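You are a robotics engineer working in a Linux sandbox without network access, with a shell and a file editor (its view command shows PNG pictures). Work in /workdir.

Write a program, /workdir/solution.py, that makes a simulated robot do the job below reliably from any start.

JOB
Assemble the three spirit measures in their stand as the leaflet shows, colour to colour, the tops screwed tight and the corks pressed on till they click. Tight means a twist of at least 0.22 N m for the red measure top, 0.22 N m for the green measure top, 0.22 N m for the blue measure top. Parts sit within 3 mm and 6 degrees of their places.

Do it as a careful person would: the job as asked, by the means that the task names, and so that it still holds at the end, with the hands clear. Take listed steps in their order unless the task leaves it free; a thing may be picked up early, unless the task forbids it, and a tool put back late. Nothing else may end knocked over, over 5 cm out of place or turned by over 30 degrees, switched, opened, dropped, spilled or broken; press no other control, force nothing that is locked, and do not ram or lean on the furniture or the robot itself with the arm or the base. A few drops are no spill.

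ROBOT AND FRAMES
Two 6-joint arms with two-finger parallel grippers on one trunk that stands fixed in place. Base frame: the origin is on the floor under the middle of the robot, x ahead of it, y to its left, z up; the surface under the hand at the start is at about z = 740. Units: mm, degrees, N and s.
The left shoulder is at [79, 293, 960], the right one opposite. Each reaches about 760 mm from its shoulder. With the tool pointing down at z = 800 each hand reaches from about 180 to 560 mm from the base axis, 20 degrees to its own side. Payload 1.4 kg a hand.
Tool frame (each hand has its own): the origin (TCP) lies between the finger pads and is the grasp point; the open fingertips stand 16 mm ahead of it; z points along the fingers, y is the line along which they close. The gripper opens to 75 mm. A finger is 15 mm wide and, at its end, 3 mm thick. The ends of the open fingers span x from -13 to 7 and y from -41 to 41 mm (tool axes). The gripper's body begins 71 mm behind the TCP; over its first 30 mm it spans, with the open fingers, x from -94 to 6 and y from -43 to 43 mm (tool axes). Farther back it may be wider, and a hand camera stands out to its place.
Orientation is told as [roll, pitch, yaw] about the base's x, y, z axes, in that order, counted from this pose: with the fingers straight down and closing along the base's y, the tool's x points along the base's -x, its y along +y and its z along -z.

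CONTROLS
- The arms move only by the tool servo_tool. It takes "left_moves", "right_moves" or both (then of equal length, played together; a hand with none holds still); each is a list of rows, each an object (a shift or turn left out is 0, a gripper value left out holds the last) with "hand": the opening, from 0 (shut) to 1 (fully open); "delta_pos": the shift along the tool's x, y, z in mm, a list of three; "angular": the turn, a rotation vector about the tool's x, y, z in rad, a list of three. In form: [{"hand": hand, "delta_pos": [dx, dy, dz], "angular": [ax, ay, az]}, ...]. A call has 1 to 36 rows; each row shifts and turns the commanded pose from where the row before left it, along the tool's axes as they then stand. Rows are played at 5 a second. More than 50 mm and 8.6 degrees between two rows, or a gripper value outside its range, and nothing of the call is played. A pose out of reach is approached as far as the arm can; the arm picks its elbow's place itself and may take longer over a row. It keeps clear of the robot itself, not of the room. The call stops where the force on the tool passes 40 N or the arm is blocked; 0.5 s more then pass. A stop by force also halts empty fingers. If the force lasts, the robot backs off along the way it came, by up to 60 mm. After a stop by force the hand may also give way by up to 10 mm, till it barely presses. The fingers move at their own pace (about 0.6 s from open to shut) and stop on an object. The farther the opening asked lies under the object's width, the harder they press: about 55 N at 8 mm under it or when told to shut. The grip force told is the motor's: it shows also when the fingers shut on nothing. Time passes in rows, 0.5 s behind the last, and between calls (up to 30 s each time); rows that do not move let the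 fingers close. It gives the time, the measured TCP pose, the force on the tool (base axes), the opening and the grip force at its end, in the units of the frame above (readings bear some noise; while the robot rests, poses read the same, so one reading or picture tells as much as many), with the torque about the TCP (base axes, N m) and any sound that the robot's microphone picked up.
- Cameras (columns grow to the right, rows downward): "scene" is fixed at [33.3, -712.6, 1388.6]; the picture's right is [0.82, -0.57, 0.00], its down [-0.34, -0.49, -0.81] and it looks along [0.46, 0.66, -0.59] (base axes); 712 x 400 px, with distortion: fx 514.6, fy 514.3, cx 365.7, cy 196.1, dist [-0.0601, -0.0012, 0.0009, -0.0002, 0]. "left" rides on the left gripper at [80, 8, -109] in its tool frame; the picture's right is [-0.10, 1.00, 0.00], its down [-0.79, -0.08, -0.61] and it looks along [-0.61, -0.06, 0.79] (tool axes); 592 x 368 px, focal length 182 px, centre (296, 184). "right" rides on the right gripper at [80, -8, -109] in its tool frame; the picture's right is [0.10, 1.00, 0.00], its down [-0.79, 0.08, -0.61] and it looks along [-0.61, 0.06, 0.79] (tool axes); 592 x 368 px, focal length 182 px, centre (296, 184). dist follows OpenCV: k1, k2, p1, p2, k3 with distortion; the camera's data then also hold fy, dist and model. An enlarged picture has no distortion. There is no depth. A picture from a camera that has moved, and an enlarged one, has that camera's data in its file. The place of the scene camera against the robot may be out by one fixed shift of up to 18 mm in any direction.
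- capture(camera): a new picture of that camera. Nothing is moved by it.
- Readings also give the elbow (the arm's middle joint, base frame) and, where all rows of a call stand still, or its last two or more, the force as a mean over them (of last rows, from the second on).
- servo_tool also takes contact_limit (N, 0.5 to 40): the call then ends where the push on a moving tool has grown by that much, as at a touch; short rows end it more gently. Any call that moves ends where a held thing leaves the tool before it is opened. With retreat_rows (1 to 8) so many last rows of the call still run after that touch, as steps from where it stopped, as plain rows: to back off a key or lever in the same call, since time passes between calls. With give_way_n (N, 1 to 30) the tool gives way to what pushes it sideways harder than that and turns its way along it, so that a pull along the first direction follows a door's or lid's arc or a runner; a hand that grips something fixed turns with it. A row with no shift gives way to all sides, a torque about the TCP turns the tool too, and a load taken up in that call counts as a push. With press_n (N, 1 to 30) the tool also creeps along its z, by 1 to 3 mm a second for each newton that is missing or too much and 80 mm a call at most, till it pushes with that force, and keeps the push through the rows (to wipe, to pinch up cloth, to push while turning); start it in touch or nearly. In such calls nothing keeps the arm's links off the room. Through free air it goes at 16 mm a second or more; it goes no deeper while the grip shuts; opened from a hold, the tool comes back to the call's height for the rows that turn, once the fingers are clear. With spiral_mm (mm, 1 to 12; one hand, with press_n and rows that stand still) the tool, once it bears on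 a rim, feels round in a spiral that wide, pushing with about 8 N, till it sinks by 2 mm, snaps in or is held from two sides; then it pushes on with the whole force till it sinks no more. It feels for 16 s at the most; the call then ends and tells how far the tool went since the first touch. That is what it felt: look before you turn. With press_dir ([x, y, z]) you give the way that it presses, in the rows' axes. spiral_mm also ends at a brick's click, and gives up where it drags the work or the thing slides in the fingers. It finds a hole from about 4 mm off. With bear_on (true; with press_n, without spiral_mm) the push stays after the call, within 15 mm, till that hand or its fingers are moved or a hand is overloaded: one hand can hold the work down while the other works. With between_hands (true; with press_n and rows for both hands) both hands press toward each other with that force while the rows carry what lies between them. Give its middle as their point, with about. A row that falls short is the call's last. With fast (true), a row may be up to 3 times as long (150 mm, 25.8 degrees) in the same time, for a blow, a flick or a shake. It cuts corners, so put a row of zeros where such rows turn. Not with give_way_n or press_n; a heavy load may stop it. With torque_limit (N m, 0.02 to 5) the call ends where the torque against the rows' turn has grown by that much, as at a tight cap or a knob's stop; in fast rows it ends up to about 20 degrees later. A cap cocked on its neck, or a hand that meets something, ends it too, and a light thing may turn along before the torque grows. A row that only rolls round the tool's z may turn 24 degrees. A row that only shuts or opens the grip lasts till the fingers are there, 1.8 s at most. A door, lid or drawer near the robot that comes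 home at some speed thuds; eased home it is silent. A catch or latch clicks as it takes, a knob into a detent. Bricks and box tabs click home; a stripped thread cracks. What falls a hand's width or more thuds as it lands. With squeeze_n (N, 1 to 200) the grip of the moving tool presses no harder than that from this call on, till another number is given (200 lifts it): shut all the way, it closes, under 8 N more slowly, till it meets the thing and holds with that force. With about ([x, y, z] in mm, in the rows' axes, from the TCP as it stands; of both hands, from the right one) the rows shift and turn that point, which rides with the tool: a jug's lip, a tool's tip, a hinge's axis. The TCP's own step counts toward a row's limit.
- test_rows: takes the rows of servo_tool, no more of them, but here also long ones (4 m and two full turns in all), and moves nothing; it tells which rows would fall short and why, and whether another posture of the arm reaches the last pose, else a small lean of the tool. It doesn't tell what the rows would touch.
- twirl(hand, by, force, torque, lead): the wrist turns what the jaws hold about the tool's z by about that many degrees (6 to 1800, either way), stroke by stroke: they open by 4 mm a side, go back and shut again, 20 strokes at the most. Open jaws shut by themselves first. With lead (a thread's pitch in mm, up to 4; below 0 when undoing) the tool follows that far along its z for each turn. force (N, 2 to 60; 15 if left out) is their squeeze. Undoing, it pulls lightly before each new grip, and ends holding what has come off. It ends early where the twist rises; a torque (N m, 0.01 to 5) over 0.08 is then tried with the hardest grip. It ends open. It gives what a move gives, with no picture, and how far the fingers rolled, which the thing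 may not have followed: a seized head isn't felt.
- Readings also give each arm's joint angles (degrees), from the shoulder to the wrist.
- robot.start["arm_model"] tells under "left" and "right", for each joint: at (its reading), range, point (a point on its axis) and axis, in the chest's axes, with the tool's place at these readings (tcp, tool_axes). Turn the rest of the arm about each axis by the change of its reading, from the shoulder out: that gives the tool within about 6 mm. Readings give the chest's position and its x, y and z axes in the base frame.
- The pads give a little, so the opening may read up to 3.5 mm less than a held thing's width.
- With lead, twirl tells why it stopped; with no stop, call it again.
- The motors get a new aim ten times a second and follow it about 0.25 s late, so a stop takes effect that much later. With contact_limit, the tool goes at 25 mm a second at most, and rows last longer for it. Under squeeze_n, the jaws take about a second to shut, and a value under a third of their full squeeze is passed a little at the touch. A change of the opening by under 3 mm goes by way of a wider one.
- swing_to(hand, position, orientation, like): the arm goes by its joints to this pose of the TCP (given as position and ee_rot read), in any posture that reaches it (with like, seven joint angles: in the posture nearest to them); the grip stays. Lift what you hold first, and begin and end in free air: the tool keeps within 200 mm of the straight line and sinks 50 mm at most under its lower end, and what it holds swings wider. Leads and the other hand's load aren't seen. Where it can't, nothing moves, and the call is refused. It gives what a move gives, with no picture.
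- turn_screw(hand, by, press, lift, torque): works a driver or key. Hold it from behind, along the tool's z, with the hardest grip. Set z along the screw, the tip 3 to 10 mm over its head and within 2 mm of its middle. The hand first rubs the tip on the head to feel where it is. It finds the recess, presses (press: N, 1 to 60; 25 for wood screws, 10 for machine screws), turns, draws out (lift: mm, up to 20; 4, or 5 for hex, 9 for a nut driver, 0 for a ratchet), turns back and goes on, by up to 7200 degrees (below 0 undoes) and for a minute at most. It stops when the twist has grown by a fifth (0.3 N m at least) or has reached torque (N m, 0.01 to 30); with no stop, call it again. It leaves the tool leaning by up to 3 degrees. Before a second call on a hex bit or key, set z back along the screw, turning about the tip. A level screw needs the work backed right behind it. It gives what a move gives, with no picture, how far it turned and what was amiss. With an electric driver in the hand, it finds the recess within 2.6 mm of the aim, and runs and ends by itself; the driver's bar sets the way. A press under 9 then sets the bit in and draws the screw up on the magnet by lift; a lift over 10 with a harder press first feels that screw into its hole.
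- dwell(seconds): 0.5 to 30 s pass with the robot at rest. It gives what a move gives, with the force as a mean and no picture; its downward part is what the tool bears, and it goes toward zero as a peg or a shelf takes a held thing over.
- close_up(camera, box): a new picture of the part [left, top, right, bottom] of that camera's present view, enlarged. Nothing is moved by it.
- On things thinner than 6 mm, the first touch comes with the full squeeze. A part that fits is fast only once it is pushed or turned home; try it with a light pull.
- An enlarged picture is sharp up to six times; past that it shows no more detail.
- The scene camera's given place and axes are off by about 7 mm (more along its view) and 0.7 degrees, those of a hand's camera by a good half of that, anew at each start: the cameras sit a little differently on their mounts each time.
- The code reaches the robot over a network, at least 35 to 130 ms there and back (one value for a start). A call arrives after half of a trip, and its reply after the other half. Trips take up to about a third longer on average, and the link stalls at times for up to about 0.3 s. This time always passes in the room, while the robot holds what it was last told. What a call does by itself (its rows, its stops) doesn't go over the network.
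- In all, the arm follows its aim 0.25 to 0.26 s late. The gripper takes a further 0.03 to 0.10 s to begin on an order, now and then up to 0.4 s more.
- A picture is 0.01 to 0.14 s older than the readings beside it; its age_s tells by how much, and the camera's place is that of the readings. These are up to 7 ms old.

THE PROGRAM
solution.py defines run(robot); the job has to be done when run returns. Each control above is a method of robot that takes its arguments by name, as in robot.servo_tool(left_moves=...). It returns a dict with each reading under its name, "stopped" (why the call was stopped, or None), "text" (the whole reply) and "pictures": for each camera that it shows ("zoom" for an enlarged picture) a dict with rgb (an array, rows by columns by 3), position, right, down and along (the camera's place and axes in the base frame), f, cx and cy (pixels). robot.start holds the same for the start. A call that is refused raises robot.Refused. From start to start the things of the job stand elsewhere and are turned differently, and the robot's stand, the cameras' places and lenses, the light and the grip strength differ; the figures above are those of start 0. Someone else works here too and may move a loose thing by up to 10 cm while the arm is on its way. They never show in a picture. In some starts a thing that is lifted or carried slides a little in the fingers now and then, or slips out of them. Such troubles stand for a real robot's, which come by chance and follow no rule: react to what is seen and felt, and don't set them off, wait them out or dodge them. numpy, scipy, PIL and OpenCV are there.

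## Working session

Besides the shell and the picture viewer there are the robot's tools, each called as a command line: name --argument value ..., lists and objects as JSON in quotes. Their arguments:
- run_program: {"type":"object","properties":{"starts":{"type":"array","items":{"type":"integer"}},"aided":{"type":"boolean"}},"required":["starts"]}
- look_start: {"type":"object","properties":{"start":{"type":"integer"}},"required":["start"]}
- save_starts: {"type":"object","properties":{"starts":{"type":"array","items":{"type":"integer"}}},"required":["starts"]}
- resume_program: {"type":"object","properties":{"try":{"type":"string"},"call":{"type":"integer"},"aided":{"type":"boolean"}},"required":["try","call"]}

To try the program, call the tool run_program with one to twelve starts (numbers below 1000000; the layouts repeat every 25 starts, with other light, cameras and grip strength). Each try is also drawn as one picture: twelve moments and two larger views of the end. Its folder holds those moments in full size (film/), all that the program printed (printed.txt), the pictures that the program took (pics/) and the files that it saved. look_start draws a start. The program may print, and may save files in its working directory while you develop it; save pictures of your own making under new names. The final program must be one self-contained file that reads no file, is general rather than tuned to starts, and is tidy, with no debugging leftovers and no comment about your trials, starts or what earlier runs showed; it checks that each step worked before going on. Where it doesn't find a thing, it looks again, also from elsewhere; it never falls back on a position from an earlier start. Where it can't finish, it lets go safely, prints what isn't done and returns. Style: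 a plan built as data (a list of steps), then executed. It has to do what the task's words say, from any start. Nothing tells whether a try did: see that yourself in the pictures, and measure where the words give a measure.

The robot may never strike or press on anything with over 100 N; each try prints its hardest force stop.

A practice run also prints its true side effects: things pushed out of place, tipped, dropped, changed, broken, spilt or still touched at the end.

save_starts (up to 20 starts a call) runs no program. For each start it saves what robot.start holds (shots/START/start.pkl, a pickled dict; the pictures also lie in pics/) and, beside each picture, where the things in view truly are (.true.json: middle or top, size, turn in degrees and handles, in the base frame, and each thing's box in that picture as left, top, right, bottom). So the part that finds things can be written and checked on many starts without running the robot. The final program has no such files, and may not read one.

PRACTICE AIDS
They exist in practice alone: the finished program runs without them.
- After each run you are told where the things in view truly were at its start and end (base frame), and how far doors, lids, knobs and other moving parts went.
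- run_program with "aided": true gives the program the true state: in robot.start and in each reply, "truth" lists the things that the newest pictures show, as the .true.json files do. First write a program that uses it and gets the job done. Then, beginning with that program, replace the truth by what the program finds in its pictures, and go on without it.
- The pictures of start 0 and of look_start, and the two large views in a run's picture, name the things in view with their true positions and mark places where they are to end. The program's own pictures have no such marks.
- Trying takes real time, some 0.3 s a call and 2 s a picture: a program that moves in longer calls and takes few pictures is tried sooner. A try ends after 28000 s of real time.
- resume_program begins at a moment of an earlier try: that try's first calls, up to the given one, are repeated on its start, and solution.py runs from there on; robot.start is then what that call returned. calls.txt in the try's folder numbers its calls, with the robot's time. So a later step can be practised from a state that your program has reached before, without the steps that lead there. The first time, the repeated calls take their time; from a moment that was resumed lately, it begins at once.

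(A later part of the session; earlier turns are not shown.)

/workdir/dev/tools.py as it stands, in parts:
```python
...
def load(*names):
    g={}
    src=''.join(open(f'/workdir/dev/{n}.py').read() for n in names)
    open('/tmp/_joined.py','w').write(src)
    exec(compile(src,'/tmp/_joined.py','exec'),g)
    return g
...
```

```bash
cd /workdir; grep -n "left the tool" runs/*/out.txt | head -20; ls runs | tail -50 | tr '\n' ' '; cat dev/g_survey.py dev/c_shapes.py
```

```text
runs/013_start2/out.txt:148:  end  lag [0. 0. 0. 0. 0. 0.] F [3.6, 2.8, 1.1] T [-0.12, 0.0, -0.09] gap 40.6 gf 0.5 stopped in row 15 (right hand): the held thing left the tool; the commanded pose is now the measured one  off [ 9.57  0.97 18.15]
runs/013_start2/out.txt:166:  end  lag [0. 0. 0. 0. 0. 0.] F [2.4, 1.5, 2.0] T [-0.01, 0.01, -0.04] gap 41.6 gf 7.0 stopped in row 16 (right hand): the held thing left the tool; the commanded pose is now the measured one  off [ 4.14  0.65 11.98]
runs/019_start16/out.txt:89:STOPPED stopped in row 11 (left hand): the held thing left the tool; the commanded pose is now the measured one [0.4, 0.6, 0.2]
runs/019_start16/out.txt:90:TROUBLE the arm was stopped (stopped in row 11 (left hand): the held thing left the tool; the commanded pose is now the measured one) 287.8
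runs/019_start4/out.txt:877:STOPPED stopped in row 11 (right hand): the held thing left the tool; the commanded pose is now the measured one [0.9, 0.4, 1.6]
runs/019_start4/out.txt:878:TROUBLE the arm was stopped (stopped in row 11 (right hand): the held thing left the tool; the commanded pose is now the measured one) 1979.7
runs/027_start6/out.txt:17:STOPPED stopped in row 7 (right hand): the held thing left the tool; the commanded pose is now the measured one [-3.7, 1.5, 0.0]
008_start1 008_start10 008_start11 008_start2 008_start3 008_start4 008_start5 008_start6 008_start7 008_start8 008_start9 009_start0 009_start2 009_start9 010_start2 011_start2 012_start2 013_start2 014_start2 015_start2 016_start2 017_start0 017_start1 017_start2 017_start9 018_start6 019_start0 019_start10 019_start11 019_start14 019_start16 019_start19 019_start3 019_start4 019_start5 019_start7 019_start8 019_start9 020_start14 020_start16 020_start6 020_start9 021_start6 022_start6 023_start6 024_start6 025_start6 026_start6 027_start6 028_start6 

# ---------------------------------------------------------------- finding things on the table
ON_TABLE = (25, 25, 1.5, 0.7, 0.7, 6)      # spread of a thing that rests on the table
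FALLEN_ANYHOW = (25, 25, 5, 7, 7, 9)
CELL = 56.0
LEAST_SUPPORT = {'body': 0.42, 'spool': 0.5, 'glass': 0.36, 'top': 0.45, 'cork': 0.45}
BEYOND_DOUBT = 0.16      # with so much more support, one picture is enough


def find_leaflet(view):
    poses = [Pose(rot(2, np.radians(yaw)), [x, y, TABLE + 2])
             for x in range(660, 780, 28) for y in range(-280, 220, 60) for yaw in range(-12, 13, 4)]
    fits = [refine([view], LEAFLET, pose, pose, (25, 25, 1.5, 0.5, 1, 5), (4, 3, 2, 2))
            for _, pose in search(view, LEAFLET, poses, 40, ON_TABLE, 8)]
    fits = [fit for fit in fits if fit.support > 0.4]
    return max(fits, key=lambda fit: fit.support * fit.count).pose if fits else None


def turn_foot(view, part, pose):
    """The body's pose, turned about its rod till the foot's edges fit."""
    foot = Shape(part.shape.cones, lines=part.shape.lines, hulls=part.shape.hulls, sides=[])
    level = view
    while level.scale(pose.t) > 2.5:
        level = level.halved()
    poses = [pose * Pose(rot(2, angle)) for angle in np.radians(np.arange(-90, 90, 3))]
    scores = []
    for option in poses:
        _, u, normals, _ = level.edges(foot, option, 2.0)
        scores.append((sample(level.field(1.0), u) * doubled(normals)).sum())
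    return poses[int(np.argmax(scores))]


def busy_cells(view, area):
    """Middles of the table's cells within the area where the picture shows sharp edges."""
    gx, gy = view.slopes(1.0)
    sharp = np.argwhere((gx ** 2 + gy ** 2).sum(-1)[::2, ::2] > 36)[:, ::-1] * 2
    spots = view.on_level(sharp, TABLE + 15)
    spots = spots[~view.hidden(spots)][:, :2]
    counts = np.ceil((area[1] - area[0]) / CELL).astype(int)
    middles = np.array(list(itertools.product(*(lo + (np.arange(n) + 0.5) * (hi - lo) / n for lo, hi, n in zip(*area, counts)))))
    return [middle for middle in middles if (np.abs(spots - middle) < 0.5 * CELL + 12).all(1).sum() > 10]


def sightings(view, part, cells, stances):
    """Fits of the part in the cells; stances are its possible poses over a point on the table."""
    shape = part_shape(part.kind, part.shape.colour, foot=False)
    starts = []
    for x, y in cells:
        poses = [stance.nudged([x, y, TABLE]) for stance in stances]
        starts += [pair for pair in search(view, shape, poses, 0.6 * CELL, ON_TABLE, 2 + len(poses) // 8) if pair[0] > 0.2]
    fits = [locate(view, shape, pose, ON_TABLE, 4, keep=1)
            for _, pose in sorted(starts, key=lambda pair: -pair[0])[:8 + len(stances) // 3]]
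    distinct = []
    for fit in sorted(fits, key=lambda fit: -fit.support * fit.count ** 0.4):
        if all(np.linalg.norm(fit.pose.t - other.pose.t) > 8 for other in distinct):
            distinct.append(fit)
    return distinct[:8]


def seen_colour(view, shape, pose):
    """The colour that the picture shows on the coloured side of the shape's bands."""
    _, u, normals, which = view.edges(shape, pose, 2.0)
    banded = shape.ways[which] != 0
    u, step = u[banded], normals[banded] * max(0.9 * view.scale(pose.t), 1.3)
    change = (np.sqrt(sample(view.rgb, u + step) + 6.0) - np.sqrt(sample(view.rgb, u - step) + 6.0)).sum(0)
    return max(COLOURS, key=lambda colour: change @ TINT[colour]) if len(u) > 3 else None


def coloured_cells(view, cells, colour):
    spots = view.on_level(np.argwhere(colour_masks(view.rgb)[colour])[:, ::-1], TABLE + 15)[:, :2]
    return [middle for middle in cells if (np.abs(spots - middle) < CELL).all(1).sum() > 6]


def tiles(area):
    """The area cut into pieces that fit a picture, in an order that keeps the way short."""
    area = np.clip(area, *WORK_AREA)
    nx, ny = np.ceil((area[1] - area[0]) / [225, 225]).astype(int)
    xs, ys = np.linspace(area[0, 0], area[1, 0], nx + 1), np.linspace(area[0, 1], area[1, 1], ny + 1)
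    pieces = [np.array([[xs[i], ys[j]], [xs[i + 1], ys[j + 1]]]) for i in range(nx) for j in range(ny)[::1 - 2 * (i % 2)]]
    return sorted(pieces, key=lambda piece: piece[:, 1].mean() < 0)


# ---------------------------------------------------------------- the things
COLOURS = ('red', 'green', 'blue')
KINDS = ('body', 'spool', 'glass', 'top', 'cork')
GLASS = {'red': 36.0, 'green': 49.0, 'blue': 68.0}      # heights of the sight glasses
CUP, BOSS, ROD_OVER, DISC = 40.0, 45.0, 47.0, 14.0      # heights on a body; the rod's is added to its glass's
PITCH, FLOOR, RIM = 95.0, 6.5, 17.5                     # the stand's pockets
LABEL = np.array([-37.0, 0.0, 7.0])
SHEET = np.array([210.0, 297.0, np.radians(30.0)])      # the leaflet's half width, length and lean


def block(half_x, half_y, z0, z1):
    return np.array([[x, y, z] for x in (-half_x, half_x) for y in (-half_y, half_y) for z in (z0, z1)], float)


def stand_shape(detail):
    lines = outline(-52, 35.2, -140, 140, FLOOR)
    hulls = [box_planes([-52, -140, -0.5], [35.2, 140, FLOOR])]
    if detail:
        lines += outline(-52, 35.2, -140, 140, -0.5)
    for y in (-PITCH, 0, PITCH):
        lines += outline(-48.05, -25.95, y - 30.1, y + 30.1, LABEL[2])
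        if detail:
            lines += outline(-21.75, 21.75, y - 34.8, y + 34.8, RIM) + outline(-21.75, 21.75, y - 34.8, y + 34.8, FLOOR)
            lines += outline(-15.75, 15.75, y - 28.8, y + 28.8, FLOOR) + outline(-17.2, 17.2, y - 30.2, y + 30.2, RIM)
        for x0, x1, y0, y1 in ((-21.75, -17.2, -34.8, 34.8), (17.2, 21.75, -34.8, 34.8),
                               (-21.75, 21.75, -34.8, -30.2), (-21.75, 21.75, 30.2, 34.8)):
            hulls.append(box_planes([x0, y + y0, FLOOR], [x1, y + y1, RIM]))
    return Shape(lines=lines, hulls=hulls)


def part_shape(kind, colour, foot=True):
    h = GLASS.get(colour)
    if kind == 'body':
        tip = h + ROD_OVER
        cones = [(20.9, 26.6, 20.9, 39.4), (16.41, CUP, 16.41, 42.5), (3.8, BOSS, 3.8, tip - 1),
                 (6.4, 5, 6.4, 26.6), (16.41, 42.5, 14.64, BOSS), (3.8, tip - 1, 2.9, tip)]
        lines = [((-23, y, 4.8), (23, y, 4.8)) for y in (-14.5, 14.5)] + [((x, -10, 4.8), (x, 10, 4.8)) for x in (-27.7, 27.7)]
        return Shape(cones, [(16.41, CUP), (14.64, BOSS), (2.9, tip), (3.8, tip - 10.2)], lines * foot,
                     [box_planes([-27.7, -14.5, 0], [27.7, 14.5, 4.8])] * foot, cones[:3], [(20.69, 26.05, 1)], colour)
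    if kind == 'spool':
        return Shape([(10.47, 0, 10.47, 4), (7.47, 4, 7.47, 21)],
                     [(4.28, 0), (10.47, 0), (10.47, 4), (7.47, 4), (7.47, 21), (4.28, 21)])
    if kind == 'glass':
        bands = [(20.1, 2, 1), (20.1, 4.95, -1), (20.1, h - 4.95, 1), (20.1, h - 2.05, -1)]
        return Shape([(19.94, 0, 19.94, h)], [(19.94, h)], bands=bands, colour=colour, through=[band[:2] for band in bands])
    if kind == 'top':
        cones = [(7.97, DISC, 7.97, 32), (21.43, 0, 21.43, DISC), (7.97, 32, 6.78, 34)]
        return Shape(cones, [(4.2, 0), (21.43, DISC), (6.78, 34), (4.2, 34)], sides=cones[:1],
                     bands=[(21.43, 0, 1)], colour=colour)
    return Shape([(15.45, 0, 15.45, 5), (13.19, 5, 11.46, 28)], [(8.41, 0), (15.45, 5), (11.46, 28), (8.41, 28)],
                 bands=[(15.45, 0, 1), (13.19, 5, -1)], colour=colour)


def finger_section(z):
    """How far back a finger reaches along the tool's x at this z, and how thick it is there."""
    return np.interp(z, [-64, -56, -50, -37, 0, 16], [-100, -100, -77, -52, -19, -6.5]), \
        np.interp(z, [-64, -40, -9, 16], [30, 21, 6.8, 2.8])


def hand_shape(gap):
    """The fingers' outlines as the hand's camera sees them, and the solids of the hand."""
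    lines, hulls = [], [box_planes([-100, -43, -95], [7, 43, -64])]
    for s in (1, -1):
        inner = [(5, 0, 16), (-5.9, 0, 16), (-38.9, 0, -30)]
        outer = [(7, 0.8, 16), (7, 2.5, 16), (7, 2.8, 15), (7, 6.8, -8.8), (5.2, 21, -40)]
        for run in (inner, outer[:2], outer[2:]):
            run = [(x, s * (gap / 2 + y), z) for x, y, z in run]
            lines += list(zip(run, run[1:]))
        for levels in ((16, -9), (-9, -37), (-37, -64)):
            hulls.append(hull_planes([(x, s * (gap / 2 + y), z) for z in levels for back, thick in [finger_section(z)]
                                      for x, y in ((back, 0), (back, 0.4 * thick), (7, 0), (7, thick))]))
    return Shape(lines=lines), Shape(hulls=hulls)


def hand_points(side, gap):
    """Balls (x, y, z, radius) that make up the hand, in the tool's frame."""
    balls = []
    for z in (16, 9, 0, -10, -21, -33, -46, -57):
        back, thick = finger_section(z)
        for x in np.linspace(back, 7, int((7 - back) / (7 if z > -15 else 14)) + 2):
            balls += [(x, s * (gap / 2 + y), z, 0 if z > -15 else 2) for s in (1, -1) for y in (0, thick)]
    balls += [(x, y, -80, 20) for x in (-84, -58, -33, -8) for y in (-28, 0, 28)]
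    balls += [(-44, 0, z, 36) for z in (-110, -140)] + [(-44, 0, -170, 62)]
    balls += [(x, -8 * SIGN[side], -123, 9) for x in range(-5, 70, 12)] + [(87, -8 * SIGN[side], -119, 21)]
    return np.array(balls, float)


STAND, STAND_OUTLINE = stand_shape(True), stand_shape(False)
STAND_BLOCK = block(50, 145, 0, RIM) + [-9, 0, 0]
SHEET_CORNERS = np.array([(k * np.sin(SHEET[2]), s * SHEET[0], k * np.cos(SHEET[2]))
                          for k, s in ((0, 1), (0, -1), (SHEET[1], -1), (SHEET[1], 1))])
ROD_TIP = Shape([(3.8, -9, 3.8, -1), (3.8, -1, 2.9, 0)], [(2.9, 0)], sides=[(3.8, -9, 3.8, -1)])
LEAFLET = Shape(lines=list(zip(SHEET_CORNERS, np.roll(SHEET_CORNERS, 1, 0))))


FALLEN = {'body': ((76, 90), (90, 90), (101, 0)), 'spool': ((100, 0), (180, 0)), 'glass': ((90, 0),),
          'top': ((127, 0), (90, 0)), 'cork': ((100, 0), (180, 0))}      # ways to lie: tilt, and turn about the own axis


class Part:
    """A part and what is known of it: its pose (origin in the middle of its underside) and where it is."""

    def __init__(self, kind, colour):
        self.kind, self.colour = kind, colour
        self.shape = part_shape(kind, None if kind == 'spool' else colour)
        self.height = max(cone[3] for cone in self.shape.cones)
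        self.radius = 31.0 if kind == 'body' else max(cone[0] for cone in self.shape.cones)
        self.pose, self.place = None, 'unknown'
        self.failed = []      # poses of the tool in which taking or fitting it was begun and has not come off
        self.staged = False

    def __str__(self):
        return f'spool for the {self.colour} measure' if self.kind == 'spool' else f'{self.colour} {self.kind}'

    def found_at(self, pose):
        self.pose, self.place, self.staged = pose, 'table', False

    def block(self, low=0.0, high=np.inf):
        """The corners of a box round the part, or round a stretch of it."""
        radius = max(r for r, z0, z1 in self.solids() if z0 < high and z1 > low)
        return block(radius, radius, low, min(high, self.height))

    def solids(self):
        """Cylinders (radius, from, to) that hold the part."""
        if self.kind == 'body':
            return [(31, 0, 5), (21, 5, BOSS), (4, BOSS, self.height)]
        return [(max(r0, r1), z0, z1) for r0, z0, r1, z1 in self.shape.cones]

    def lowest(self, pose):
        """The height of the part's lowest point."""
        rims = np.array(self.shape.cones).reshape(-1, 2)
        heights = rims @ [-np.hypot(*pose.axis[:2]), pose.axis[2]]
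        foot = block(26.7, 13.7, 0, 4.8) @ pose.R[2] if self.kind == 'body' else []
        return pose.t[2] + min(np.r_[heights, foot])

    def resting(self, R):
        """The pose in which the part, turned like this, rests on the level z = 0 with its middle over the origin."""
        pose = Pose(R, -R[:, 2] * min(self.height / 2, 40))
        return pose.nudged(-UP * self.lowest(pose))

    def stances(self):
        """All the poses in which the part may have come to rest after a fall."""
        return [Pose()] + [self.resting(rot(2, heading) @ rot(1, np.radians(tilt)) @ rot(2, np.radians(turn)))
                           for tilt, turn in FALLEN[self.kind]
                           for heading in np.radians(np.arange(0, 360, 360 if tilt == 180 else 12))]

    def balls(self):
        """Balls (x, y, z, radius) over the part's surface, in its own frame."""
        angles = np.arange(8) * np.pi / 4
        return np.array([(r * np.cos(a), r * np.sin(a), z, 1) for r, z0, z1 in self.solids()
                         for z in np.linspace(z0, z1, int((z1 - z0) / 20) + 2) for a in angles])


def colour_masks(rgb):
    """Where a picture is clearly red, green or blue."""
    hsv = cv2.cvtColor(cv2.GaussianBlur(rgb, (0, 0), 0.8), cv2.COLOR_RGB2HSV)
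    hue, full, lit = 2 * hsv[..., 0].astype(int), hsv[..., 1], hsv[..., 2] > 28
    return {'red': lit & (full > 120) & ((hue < 14) | (hue > 335)),
            'green': lit & (full > 75) & (hue > 85) & (hue < 170),
            'blue': lit & (full > 100) & (hue > 205) & (hue < 262)}


def find_labels(view, table):
    """The stand's rough pose from its three labels, and the labels' colours from left to right."""
    blobs = []
    for colour, mask in colour_masks(view.rgb).items():
        mask = cv2.morphologyEx(mask.astype(np.uint8), cv2.MORPH_CLOSE, np.ones((3, 3), np.uint8))
        for contour in cv2.findContours(mask, cv2.RETR_EXTERNAL, cv2.CHAIN_APPROX_SIMPLE)[0]:
            if len(contour) >= 4:
                flat = view.on_level(cv2.convexHull(contour)[:, 0], table + LABEL[2])[:, :2].astype(np.float32)
                middle, sides, _ = cv2.minAreaRect(flat)
                if 35 < max(sides) < 85 and 12 < min(sides) < 34:
                    blobs.append((colour, np.array(middle)))
    best, least = None, 25.0
    for trio in itertools.permutations(blobs, 3):
        colours, (a, b, c) = zip(*trio)
        along = a - c
        misfit = np.linalg.norm(a + c - 2 * b) + 0.5 * abs(np.linalg.norm(along) - 2 * PITCH)
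        if len(set(colours)) == 3 and along[1] > abs(along[0]) and misfit < least:
            R = rot(2, np.arctan2(-along[0], along[1]))
            pose = Pose(R, np.r_[b, table + LABEL[2]] - R @ LABEL)
            farther = 2 * PITCH / np.linalg.norm(along) - 1
            best, least = (pose.nudged(farther * (pose.t - view.pose.t)), colours), misfit
    return best
```

```bash
cd /workdir; sed -n 80,135p runs/019_start16/out.txt | cut -c1-200; echo ......; sed -n 868,930p runs/019_start4/out.txt | cut -c1-200; grep CHECKPOINT runs/020_start9/out.txt | head -8;  grep CHECKPOINT runs/020_start14/out.txt | head -8; tail -3 runs/020_start9/out.txt
```

```text
   see green body sup 0.62 177 [ 2.5  -0.2  -2.59] [-1.32 -0.34 -0.21]
  off [  0.08  -2.6  -60.37]
   see green body sup 0.57 206 [ 1.02 -0.15 -1.4 ] [0.56 0.04 0.42]
  off [  1.32  -2.57 -11.23]
   see green body sup 0.55 213 [ 0.21 -0.32  0.07] [ 0.27 -0.13  0.15]
  off [ 1.65 -1.42  2.65]
  gripped 6.5 44.6 [0.29 0.12 0.31]
   see green body sup 0.59 218 [ 0.23  0.87 -0.42] [ 0.51 -0.41  0.06]
FIT green body 284.4
STOPPED stopped in row 11 (left hand): the held thing left the tool; the commanded pose is now the measured one [0.4, 0.6, 0.2]
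TROUBLE the arm was stopped (stopped in row 11 (left hand): the held thing left the tool; the commanded pose is now the measured one) 287.8
CHECKPOINT 166 fit ('body', 'green') trims 23
TROUBLE the green body was not found 528.7
CHECKPOINT 287 fit ('body', 'green') trims 23
TROUBLE the green body was not found 770.4
CHECKPOINT 406 fit ('body', 'green') trims 23
TROUBLE the green body was not found 1012.4
CHECKPOINT 525 fit ('body', 'green') trims 23
TROUBLE the green body was not found 1254.2
CHECKPOINT 644 fit ('body', 'green') trims 23
TROUBLE the green body was not found 1496.1
CHECKPOINT 763 fit ('body', 'blue') trims 23
PICK blue body left merit 12.6 [410.08 305.12 739.7 ] lean 46  1466.8
   see blue body sup 0.67 212 [ 0.69  1.87 -1.68] [0.53 0.51 2.6 ]
  off [  0.12  -0.33 -72.16]
   see blue body sup 0.65 196 [ 0.31  0.07 -2.3 ] [ 0.08  0.47 -1.25]
  off [ -0.1   -0.15 -12.88]
   see blue body sup 0.64 198 [-0.49  0.88  0.07] [ 0.16  0.22 -0.06]
  off [0.05 1.52 0.31]
  gripped 6.5 47.9 [0.05 1.67 0.4 ]
   see blue body sup 0.65 235 [-0.23 -1.25  0.58] [-1.01 -0.23 -1.52]
FIT blue body 1521.4
   see blue body sup 0.69 234 [-0.08 -0.    0.03] [-0.02 -0.09  2.23]
   stand sup 0.66 [ 1.01 -0.49  0.7 ] [-0.03  0.05  0.2 ]
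  align [ 6.53 -6.76] gap 15.3 [ 0.15 -0.55 -2.92]
   see blue body sup 0.67 234 [ 0.02 -0.06 -0.02] [0.02 0.05 0.01]
   stand sup 0.68 [ 0.28 -0.7  -0.56] [-0.03  0.29  0.05]
  align [-0.21 -0.93] gap 5.5 [-0.19  0.7  -0.35]
   see blue body sup 0.68 235 [-0.32  0.06  0.03] [-0.07  0.25 -2.35]
   stand sup 0.67 [ 1.03 -0.34 -0.  ] [0.06 0.15 0.18]
  align [0.71 0.47] gap 2.8 [0.18 0.11 1.93]
   see blue body sup 0.64 236 [-0.04  0.08  0.07] [-0.09 -0.08 -0.27]
   stand sup 0.71 [ 0.75 -0.84  0.2 ] [-0.08  0.16  0.04]
  at [0.35 0.6  6.44] tilt 0.4 F [-1.2, 1.1, 0.3]
  DIP body bias 0.0 over -4.6 IN
   see blue body sup 0.66 192 [ 0.06  0.03 -0.02] [ 0.08 -0.04  1.38]
   stand sup 0.68 [ 0.26 -0.88 -0.17] [0.   0.23 0.02]
  at [ 0.42 -0.14  0.09] tilt 0.1 F [0.8, -0.2, 3.0]
   see blue body sup 0.67 204 [ 0.3  -0.01  0.06] [0.1  0.2  0.28]
   stand sup 0.69 [ 0.57 -0.84 -0.08] [-0.03  0.21  0.02]
  SITS blue body [ 0.37 -0.14  0.01] tilt 0.2
CHECKPOINT 806 fit ('spool', 'red') trims 36
PICK spool for the red measure left merit 13.9 [431.71 190.96 739.84] lean 22  1561.7
   see spool for the red measure sup 0.65 288 [-0.7   1.43 -2.03] [ 0.43  0.31 -0.05]
  off [ -1.3    4.34 -44.41]
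   see spool for the red measure sup 0.48 322 [-0.54  0.47 -0.7 ] [0.1  0.25 0.01]
......
  off [ -1.94  -1.88 -41.96]
   see blue cork sup 0.77 397 [-0.73  0.05 -0.39] [ 0.02  0.13 -0.04]
  off [ -1.97   0.14 -10.57]
   see blue cork sup 0.70 409 [-0.39  0.44  0.03] [ 0.1   0.11 -0.07]
  off [-0.32  1.76  0.91]
  gripped 23.8 27.6 [ 1.46  0.36 -0.08]
   see blue cork sup 0.80 329 [ 0.1   0.03 -0.19] [ 0.04  0.07 -0.  ]
FIT blue cork 1976.7
HEARD thud 1979.7
STOPPED stopped in row 11 (right hand): the held thing left the tool; the commanded pose is now the measured one [0.9, 0.4, 1.6]
TROUBLE the arm was stopped (stopped in row 11 (right hand): the held thing left the tool; the commanded pose is now the measured one) 1979.7
CHECKPOINT 1372 fit ('cork', 'blue') trims 261
  scan blue cork [ 399.25 -244.99  737.74] sup 0.86 209 blue 0
PICK blue cork right merit 13.9 [ 399.25 -244.99  737.74] lean 28  1987.0
   see blue cork sup 0.85 353 [-0.42 -1.8  -0.91] [-0.25  0.33  0.06]
  off [  1.09  -1.78 -38.74]
   see blue cork sup 0.75 425 [-0.94 -0.   -0.5 ] [-0.07  0.23  0.  ]
  off [ 0.46  0.05 -9.61]
   see blue cork sup 0.69 437 [-0.25  0.01  0.11] [ 0.  0. -0.]
  off [1.33 0.24 1.  ]
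  gripped 24.0 28.2 [1.2  0.22 1.16]
   see blue cork sup 0.79 360 [ 0.15  0.07 -0.04] [ 0.02 -0.04 -0.  ]
FIT blue cork 2003.4
   see blue cork sup 0.80 361 [ 0.04 -0.01 -0.06] [ 0.01  0.08 -0.  ]
   see blue top sup 0.71 243 [-0.59 -1.51  1.01] [-0.09  0.4   0.  ]
  align [ 2.02 -0.23] gap 13.9 [-0.05  0.2  -0.52]
   see blue cork sup 0.77 362 [-0.01  0.   -0.  ] [-0. -0.  0.]
   see blue top sup 0.65 189 [-0.42 -0.67  0.59] [-0.05  0.38  0.  ]
  align [0.13 0.92] gap 2.5 [ 0.11 -0.31 -0.07]
   see blue cork sup 0.80 362 [-0. -0.  0.] [-0.   -0.01 -0.  ]
   see blue top sup 0.64 188 [-0.48 -0.69  0.61] [-0.07  0.41 -0.  ]
  align [-0.15  0.1 ] gap 2.5 [-0.35 -0.15  0.77]
   see blue cork sup 0.68 362 [-0.    0.01 -0.01] [ 0.01  0.02 -0.  ]
   see blue top sup 0.61 155 [-0.77 -0.77  0.58] [-0.14  0.22 -0.  ]
  at [-0.42 -0.31 11.99] tilt 1.6 F [-3.6, -0.6, -0.3]
  DIP cork bias 0.0 over -8.0 IN
   see blue cork sup 0.73 362 [-0.07  0.02  0.03] [ 0.    0.03 -0.  ]
   see blue top sup 0.74 159 [-0.27 -0.62  0.71] [-0.16  0.32 -0.  ]
  at [ 0.09 -0.1   1.7 ] tilt 0.2 F [5.3, 1.1, 0.8]
  press 3 lag [ 0.05  0.8   0.44  1.16 -0.3   0.02] F [-0.7, -1.0, 1.2] T [0.02, -0.05, 0.0] gap 24.0 gf 27.2  
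  press 5 lag [ 0.06  1.49  0.8   1.99 -0.44  0.02] F [1.1, -0.1, 3.6] T [-0.01, -0.06, -0.03] gap 24.0 gf 28.1  
HEARD snap 2029.8
  press 7 lag [-0.01  2.15  1.04  2.94 -0.66  0.  ] F [0.8, -0.4, 4.4] T [0.07, -0.1, -0.03] gap 24.0 gf 27.7  {'heard': 'snap'}
   see blue cork sup 0.74 426 [ 0.91 -0.08  0.02] [ 0.04 -0.21  0.  ]
   see blue top sup 0.81 167 [-0.27 -0.94  0.43] [-0.2   0.38  0.  ]
  SITS blue cork [-0.1   0.02  0.23] tilt 0.1
CHECKPOINT 1418 inspect ('red',) trims 270
   see red body sup 0.50 177 [-1.38 -0.2  -0.68] [ 0.51  0.09 -1.45]
   stand sup 0.65 [-1.18 -0.98 -0.69] [-0.15 -0.53 -0.11]
  SITS red body [1.   0.46 0.32] tilt 1.3
   see red cork sup 0.71 354 [-0.93 -1.16 -0.37] [-0.13  0.18 -0.  ]
   see red top sup 0.58 121 [-0.28 -0.14  1.06] [-0.2  0.5  0. ]
  SITS red cork [ 0.34 -0.36 -0.04] tilt 0.3
CHECKPOINT 1425 inspect ('green',) trims 270
   see green body sup 0.44 153 [ 0.42 -1.86 -0.33] [-0.46  0.44 -3.69]
   stand sup 0.76 [ 0.79 -2.39 -0.47] [-0.02  0.25 -0.24]
  SITS green body [0.13 0.36 0.15] tilt 0.5
   see green cork sup 0.72 309 [ 0.83 -1.17 -0.18] [ 0.14  0.33 -0.  ]
   see green top sup 0.51 126 [-0.08 -0.99  0.8 ] [-0.14  0.3  -0.  ]
  SITS green cork [0.11 0.04 0.25] tilt 0.1
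CHECKPOINT 1432 inspect ('blue',) trims 270
   see blue body sup 0.46 157 [-1.41 -0.26 -0.35] [ 0.39  0.6  -1.55]
   stand sup 0.74 [-1.4  -0.33 -0.81] [0.01 0.38 0.08]
CHECKPOINT 0 survey () trims 0
CHECKPOINT 93 make_room () trims 0
CHECKPOINT 127 make_room () trims 6
CHECKPOINT 130 fit ('body', 'red') trims 6
CHECKPOINT 167 fit ('body', 'green') trims 14
CHECKPOINT 205 fit ('body', 'blue') trims 25
CHECKPOINT 245 fit ('spool', 'red') trims 36
CHECKPOINT 284 fit ('spool', 'green') trims 38
CHECKPOINT 0 survey () trims 0
CHECKPOINT 142 make_room () trims 0
CHECKPOINT 167 fit ('body', 'red') trims 6
CHECKPOINT 206 fit ('body', 'green') trims 16
CHECKPOINT 248 fit ('body', 'blue') trims 31
CHECKPOINT 292 fit ('spool', 'red') trims 47
CHECKPOINT 329 fit ('spool', 'green') trims 51
CHECKPOINT 390 fit ('spool', 'blue') trims 67
  SITS blue cork [0.13 0.06 0.31] tilt 0.1
CHECKPOINT 1387 clear () trims 271
END 2144.2 1388
```

```bash
cd /workdir; python3 - <<'E'
import json,glob
f=sorted(glob.glob('shots/*/pics/*scene*.true.json'))[0]
d=json.load(open(f)); 
for t in (d if isinstance(d,list) else d.get('things',d)): print(t)
E
ls shots; cat lietest.py | head -50
```

```text
{'name': 'red measure body', 'centre': [551.0, 147.0, 781.0], 'size': [56.0, 42.0, 83.0], 'yaw': 62.0, 'tilt': 0, 'foot_top_z': [740.0, 823.0], 'box': [336, 147, 352, 169]}
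{'name': 'valve spool', 'centre': [398.0, -37.0, 750.0], 'size': [21.0, 21.0, 21.0], 'yaw': -161.0, 'tilt': 0, 'foot_top_z': [740.0, 761.0], 'box': [322, 218, 333, 232]}
{'name': 'short sight glass', 'centre': [299.0, 213.0, 758.0], 'size': [40.0, 40.0, 36.0], 'yaw': 167.0, 'tilt': 0, 'foot_top_z': [740.0, 776.0], 'box': [229, 166, 239, 189]}
{'name': 'green measure body', 'centre': [444.0, 307.0, 788.0], 'size': [56.0, 42.0, 96.0], 'yaw': 127.0, 'tilt': 0, 'foot_top_z': [740.0, 836.0], 'box': [258, 110, 283, 151]}
{'name': 'valve spool', 'centre': [434.0, 190.0, 750.0], 'size': [21.0, 21.0, 21.0], 'yaw': 124.0, 'tilt': 0, 'foot_top_z': [740.0, 761.0], 'box': [284, 159, 293, 172]}
{'name': 'medium sight glass', 'centre': [321.0, -67.0, 764.0], 'size': [40.0, 40.0, 49.0], 'yaw': -39.0, 'tilt': 0, 'foot_top_z': [740.0, 789.0], 'box': [287, 225, 311, 261]}
{'name': 'blue measure body', 'centre': [592.0, 253.0, 797.0], 'size': [56.0, 42.0, 115.0], 'yaw': -84.0, 'tilt': 0, 'foot_top_z': [740.0, 855.0], 'box': [330, 95, 335, 115]}
{'name': 'valve spool', 'centre': [634.0, 13.0, 750.0], 'size': [21.0, 21.0, 21.0], 'yaw': -103.0, 'tilt': 0, 'foot_top_z': [740.0, 761.0], 'box': [403, 168, 412, 180]}
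{'name': 'tall sight glass', 'centre': [621.0, -103.0, 774.0], 'size': [40.0, 40.0, 68.0], 'yaw': 26.0, 'tilt': 0, 'foot_top_z': [740.0, 808.0], 'box': [428, 173, 451, 212]}
{'name': 'red measure top', 'centre': [507.0, -350.0, 757.0], 'size': [43.0, 43.0, 34.0], 'yaw': 80.0, 'tilt': 0, 'foot_top_z': [740.0, 774.0], 'box': [470, 289, 498, 317]}
{'name': 'red collared cork', 'centre': [673.0, -212.0, 754.0], 'size': [31.0, 31.0, 28.0], 'yaw': 45.0, 'tilt': 0, 'foot_top_z': [740.0, 768.0], 'box': [487, 210, 503, 230]}
{'name': 'green measure top', 'centre': [583.0, -461.0, 757.0], 'size': [43.0, 43.0, 34.0], 'yaw': 41.0, 'tilt': 0, 'foot_top_z': [740.0, 774.0], 'box': [554, 312, 585, 341]}
{'name': 'green collared cork', 'centre': [622.0, -297.0, 754.0], 'size': [31.0, 31.0, 28.0], 'yaw': 148.0, 'tilt': 0, 'foot_top_z': [740.0, 768.0], 'box': [499, 244, 517, 266]}
{'name': 'blue measure top', 'centre': [396.0, -251.0, 757.0], 'size': [43.0, 43.0, 34.0], 'yaw': -26.0, 'tilt': 0, 'foot_top_z': [740.0, 774.0], 'box': [379, 281, 407, 308]}
{'name': 'blue collared cork', 'centre': [274.0, -191.0, 754.0], 'size': [31.0, 31.0, 28.0], 'yaw': -133.0, 'tilt': 0, 'foot_top_z': [740.0, 768.0], 'box': [301, 291, 320, 314]}
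0
1
10
11
12
13
14
15
16
17
18
19
2
3
4
5
6
7
8
9
from plantest import *
rng=np.random.default_rng(int(sys.argv[1]))
for kind in sys.argv[2].split(','):
  for tilt,turn in FALLEN[kind]:
    for rep in range(3):
        arms,room=layout(int(rng.integers(0,20))); pl=Planner(arms,room); t0=time.time()
        col=COLOURS[rng.integers(3)]; p=room.parts[kind,col]
        for k in KINDS[:KINDS.index(kind)]:
            for c in COLOURS: q=room.parts[k,c]; q.pose=room.pocket(c)*Pose(t=UP*seat(q)[0]); q.place='stand'
        while True:
            xy=np.array([rng.uniform(300,500),rng.uniform(-350,350)])
            if room.obstacles([p]).distance(np.r_[xy,745][None])[0]>50: break
        hd=rng.uniform(0,360)
        p.pose=p.resting(rot(2,np.radians(hd))@rot(1,np.radians(tilt))@rot(2,np.radians(turn))).nudged([*xy,740])
        out=[]
        for _ in range(5):
            try: m=pl.next_move(p)
            except Stuck as e: out.append('<<%s>>'%e); break
            lean=np.degrees(np.arccos(-m.hold.pose.axis[2]))
            tool=m.part.pose*m.hold.pose
            s=f"{dict(pick='',stage='*',drag='~')[m.action]}{m.part.colour[0]}{m.part.kind[0]}{m.arm.side[0].upper()} lean{lean:.0f} down{np.degrees(np.arccos(-tool.axis[2])):.0f} m{m.merit:.0f}"
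            if m.action=='pick': out.append(s); break
            a=m.arm; a.held,a.grasp,a.width=m.part,m.hold.pose.inv(),m.hold.width; m.part.place='hand'
            try: tg=pl.putting_down(a)
            except Stuck as e: out.append(s+'<<%s>>'%e); break
            tl=np.degrees(np.arccos(tg.axis[2])); out.append(s+' ->tilt%.0f down%.0f'%(tl,np.degrees(np.arccos(-(tg*m.hold.pose).axis[2]))))
            a.held=None; q=m.part; q.place='table'; q.staged=True
            if tl<45: q.pose=Pose(upright(tg).R,[*tg.t[:2],740])
            else:
                t_,u_=np.radians(FALLEN[q.kind][0]); q.pose=q.resting(rot(2,np.arctan2(tg.axis[1],tg.axis[0]))@rot(1,t_)@rot(2,u_)).nudged([*tg(UP*min(q.height/2,40))[:2],740])
        print(kind,tilt,xy.round(),'hd%.0f'%(hd),' | '.join(out),'%.0fs'%(time.time()-t0),flush=True)
```

```bash
cd /workdir; cat > /tmp/bd.py <<'E'
import pickle,numpy as np,sys,glob
np.set_printoptions(precision=2,suppress=True,linewidth=190)
for r in sorted(glob.glob('runs/020_*'))+sorted(glob.glob('runs/019_start[0345]')):
    L=pickle.load(open(r+'/log.pkl','rb'))
    for side in ('left','right'):
        b=np.array([e[-1][:,0] for e in L if e[0]=='lag' and e[1]==side]); b=np.degrees(b)
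        n=len(b); print(r,side,n,*[b[int(n*s)] for s in (0.15,0.4,0.7,0.99)],'max',np.abs(b).max(0))
E
python3 /tmp/bd.py
```

```text
runs/020_start14 left 135 [ 0.22  0.06 -0.36  0.1   0.07  0.37] [ 0.08  0.16 -0.28  0.   -0.01  0.07] [ 0.03 -0.07 -0.71  0.2  -0.3   0.04] [-0.36 -0.42 -0.34  0.63 -0.48 -0.57] max [0.53 0.68 1.81 1.4  0.72 0.71]
runs/020_start14 right 111 [-0.15 -0.14  0.13 -0.16 -0.11 -0.14] [ 0.25 -0.04 -0.05 -0.16  0.14 -0.06] [-0.24  0.58 -1.45  0.65 -0.15 -0.19] [ 0.33  0.57 -1.42 -0.17  0.01  0.01] max [0.35 0.7  1.58 1.08 0.45 0.51]
runs/020_start16 left 157 [-0.02  0.21 -0.47  0.04 -0.18  0.09] [ 0.16 -0.16 -0.44 -0.01 -0.04  0.15] [ 0.21 -0.14 -0.73  0.34  0.25  0.2 ] [ 0.03 -0.22 -0.82  0.67  0.41 -0.13] max [0.35 0.87 1.59 0.95 0.78 0.62]
runs/020_start16 right 86 [-0.08  0.17 -0.33  0.01 -0.12 -0.36] [-0.16  0.23 -0.53 -0.26 -0.02  0.06] [-0.    0.01 -0.87  0.21 -0.14 -0.19] [-0.16  0.14 -0.4  -0.3  -0.41 -0.08] max [0.42 0.95 2.09 1.15 0.47 0.47]
runs/020_start6 left 95 [ 0.1  -0.02 -0.33  0.27  0.24  0.07] [-0.14 -0.23 -0.93 -0.32 -0.05  0.05] [ 0.18 -0.14 -0.85  0.38  0.14  0.19] [ 0.11 -0.38 -0.5   0.21 -0.05  0.19] max [0.35 0.67 1.55 1.06 0.45 0.56]
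runs/020_start6 right 97 [ 0.02  0.   -0.23  0.1  -0.24 -0.03] [-0.17 -0.48  0.2  -0.49  0.08 -0.21] [ 0.01 -0.16 -0.45 -0.11 -0.18 -0.18] [ 0.25  0.13 -0.91  0.22  0.28  0.02] max [0.29 0.97 1.21 0.82 0.59 0.59]
runs/020_start9 left 143 [ 0.08  0.44 -0.46  0.03  0.15  0.18] [-0.06 -0.02 -0.13 -0.2   0.21 -0.1 ] [-0.04  0.42 -1.25  0.44  0.05  0.15] [-0.27  0.84 -1.71  0.78  0.16  0.18] max [0.49 1.08 2.29 1.19 0.6  0.78]
runs/020_start9 right 89 [-0.07 -0.22 -0.21 -0.02 -0.24 -0.04] [-0.09  0.19 -0.48  0.36  0.07  0.13] [ 0.03  0.31 -1.05  0.11 -0.   -0.04] [ 0.2   0.38 -0.87  0.32 -0.24  0.16] max [0.41 0.88 1.46 0.67 0.68 0.76]
runs/019_start0 left 56 [-0.06  0.05 -0.39  0.1   0.05  0.14] [ 0.04 -0.21 -0.18 -0.25  0.14  0.01] [ 0.01 -0.57 -0.27 -0.61 -0.15 -0.13] [-0.19 -0.58  0.2  -0.15 -0.15 -0.13] max [0.19 1.03 0.61 1.07 0.33 0.51]
runs/019_start0 right 176 [ 0.04 -0.34 -0.83  0.32  0.    0.19] [ 0.03 -0.08 -1.25  0.47 -0.04  0.04] [-0.16 -0.84 -0.95  1.17 -0.33 -0.38] [-0.15  0.09 -1.77  1.43 -0.18 -0.05] max [0.32 1.02 2.35 1.87 0.63 0.5 ]
runs/019_start3 left 49 [-0.08  0.02 -0.19 -0.09  0.04 -0.09] [ 0.22  0.19 -0.58  0.58  0.13  0.51] [ 0.02 -0.17  0.32 -0.68  0.01 -0.11] [-0.    0.03 -0.47  0.    0.03  0.02] max [0.31 1.01 0.69 1.2  0.36 0.51]
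runs/019_start3 right 175 [-0.08 -0.45 -0.15 -0.39  0.07 -0.22] [ 0.15 -0.44 -0.   -0.27  0.24 -0.1 ] [ 0.18 -1.51  2.45 -1.61  0.13  0.11] [ 0.16 -1.72  2.27 -1.12  0.18  0.08] max [0.45 2.3  3.67 2.04 0.42 0.44]
runs/019_start4 left 67 [-0.03  0.14 -0.35  0.19 -0.07  0.04] [ 0.13 -0.45 -0.54  0.   -0.13  0.06] [-0.04 -0.06 -1.02  0.57 -0.12  0.04] [-0.29  0.49 -1.91  1.01 -0.25 -0.08] max [0.4  0.6  1.91 1.01 0.54 0.44]
runs/019_start4 right 158 [-0.12  0.05 -0.26 -0.11 -0.19 -0.2 ] [-0.02 -0.39 -0.24 -0.42  0.15  0.29] [ 0.14 -0.15 -0.14 -0.21  0.12 -0.16] [-0.04 -0.21 -0.48  0.2  -0.04 -0.03] max [0.3  0.75 1.29 0.91 0.38 0.38]
runs/019_start5 left 154 [ 0.08 -0.33 -0.25 -0.22 -0.12  0.17] [-0.25  0.06 -0.93  0.53 -0.11  0.18] [-0.01  0.11 -0.71  0.56  0.02 -0.07] [-0.14 -0.43 -0.19 -0.05 -0.1  -0.21] max [0.45 1.04 1.39 1.1  0.44 0.52]
runs/019_start5 right 83 [ 0.2  -0.18 -0.01  0.09  0.09  0.04] [-0.11 -0.42  0.24 -0.43  0.38  0.09] [-0.02 -0.06 -0.54  0.01  0.02 -0.03] [-0.03 -0.46  0.44 -0.66  0.14  0.1 ] max [0.36 0.83 0.78 0.69 0.4  0.52]
```

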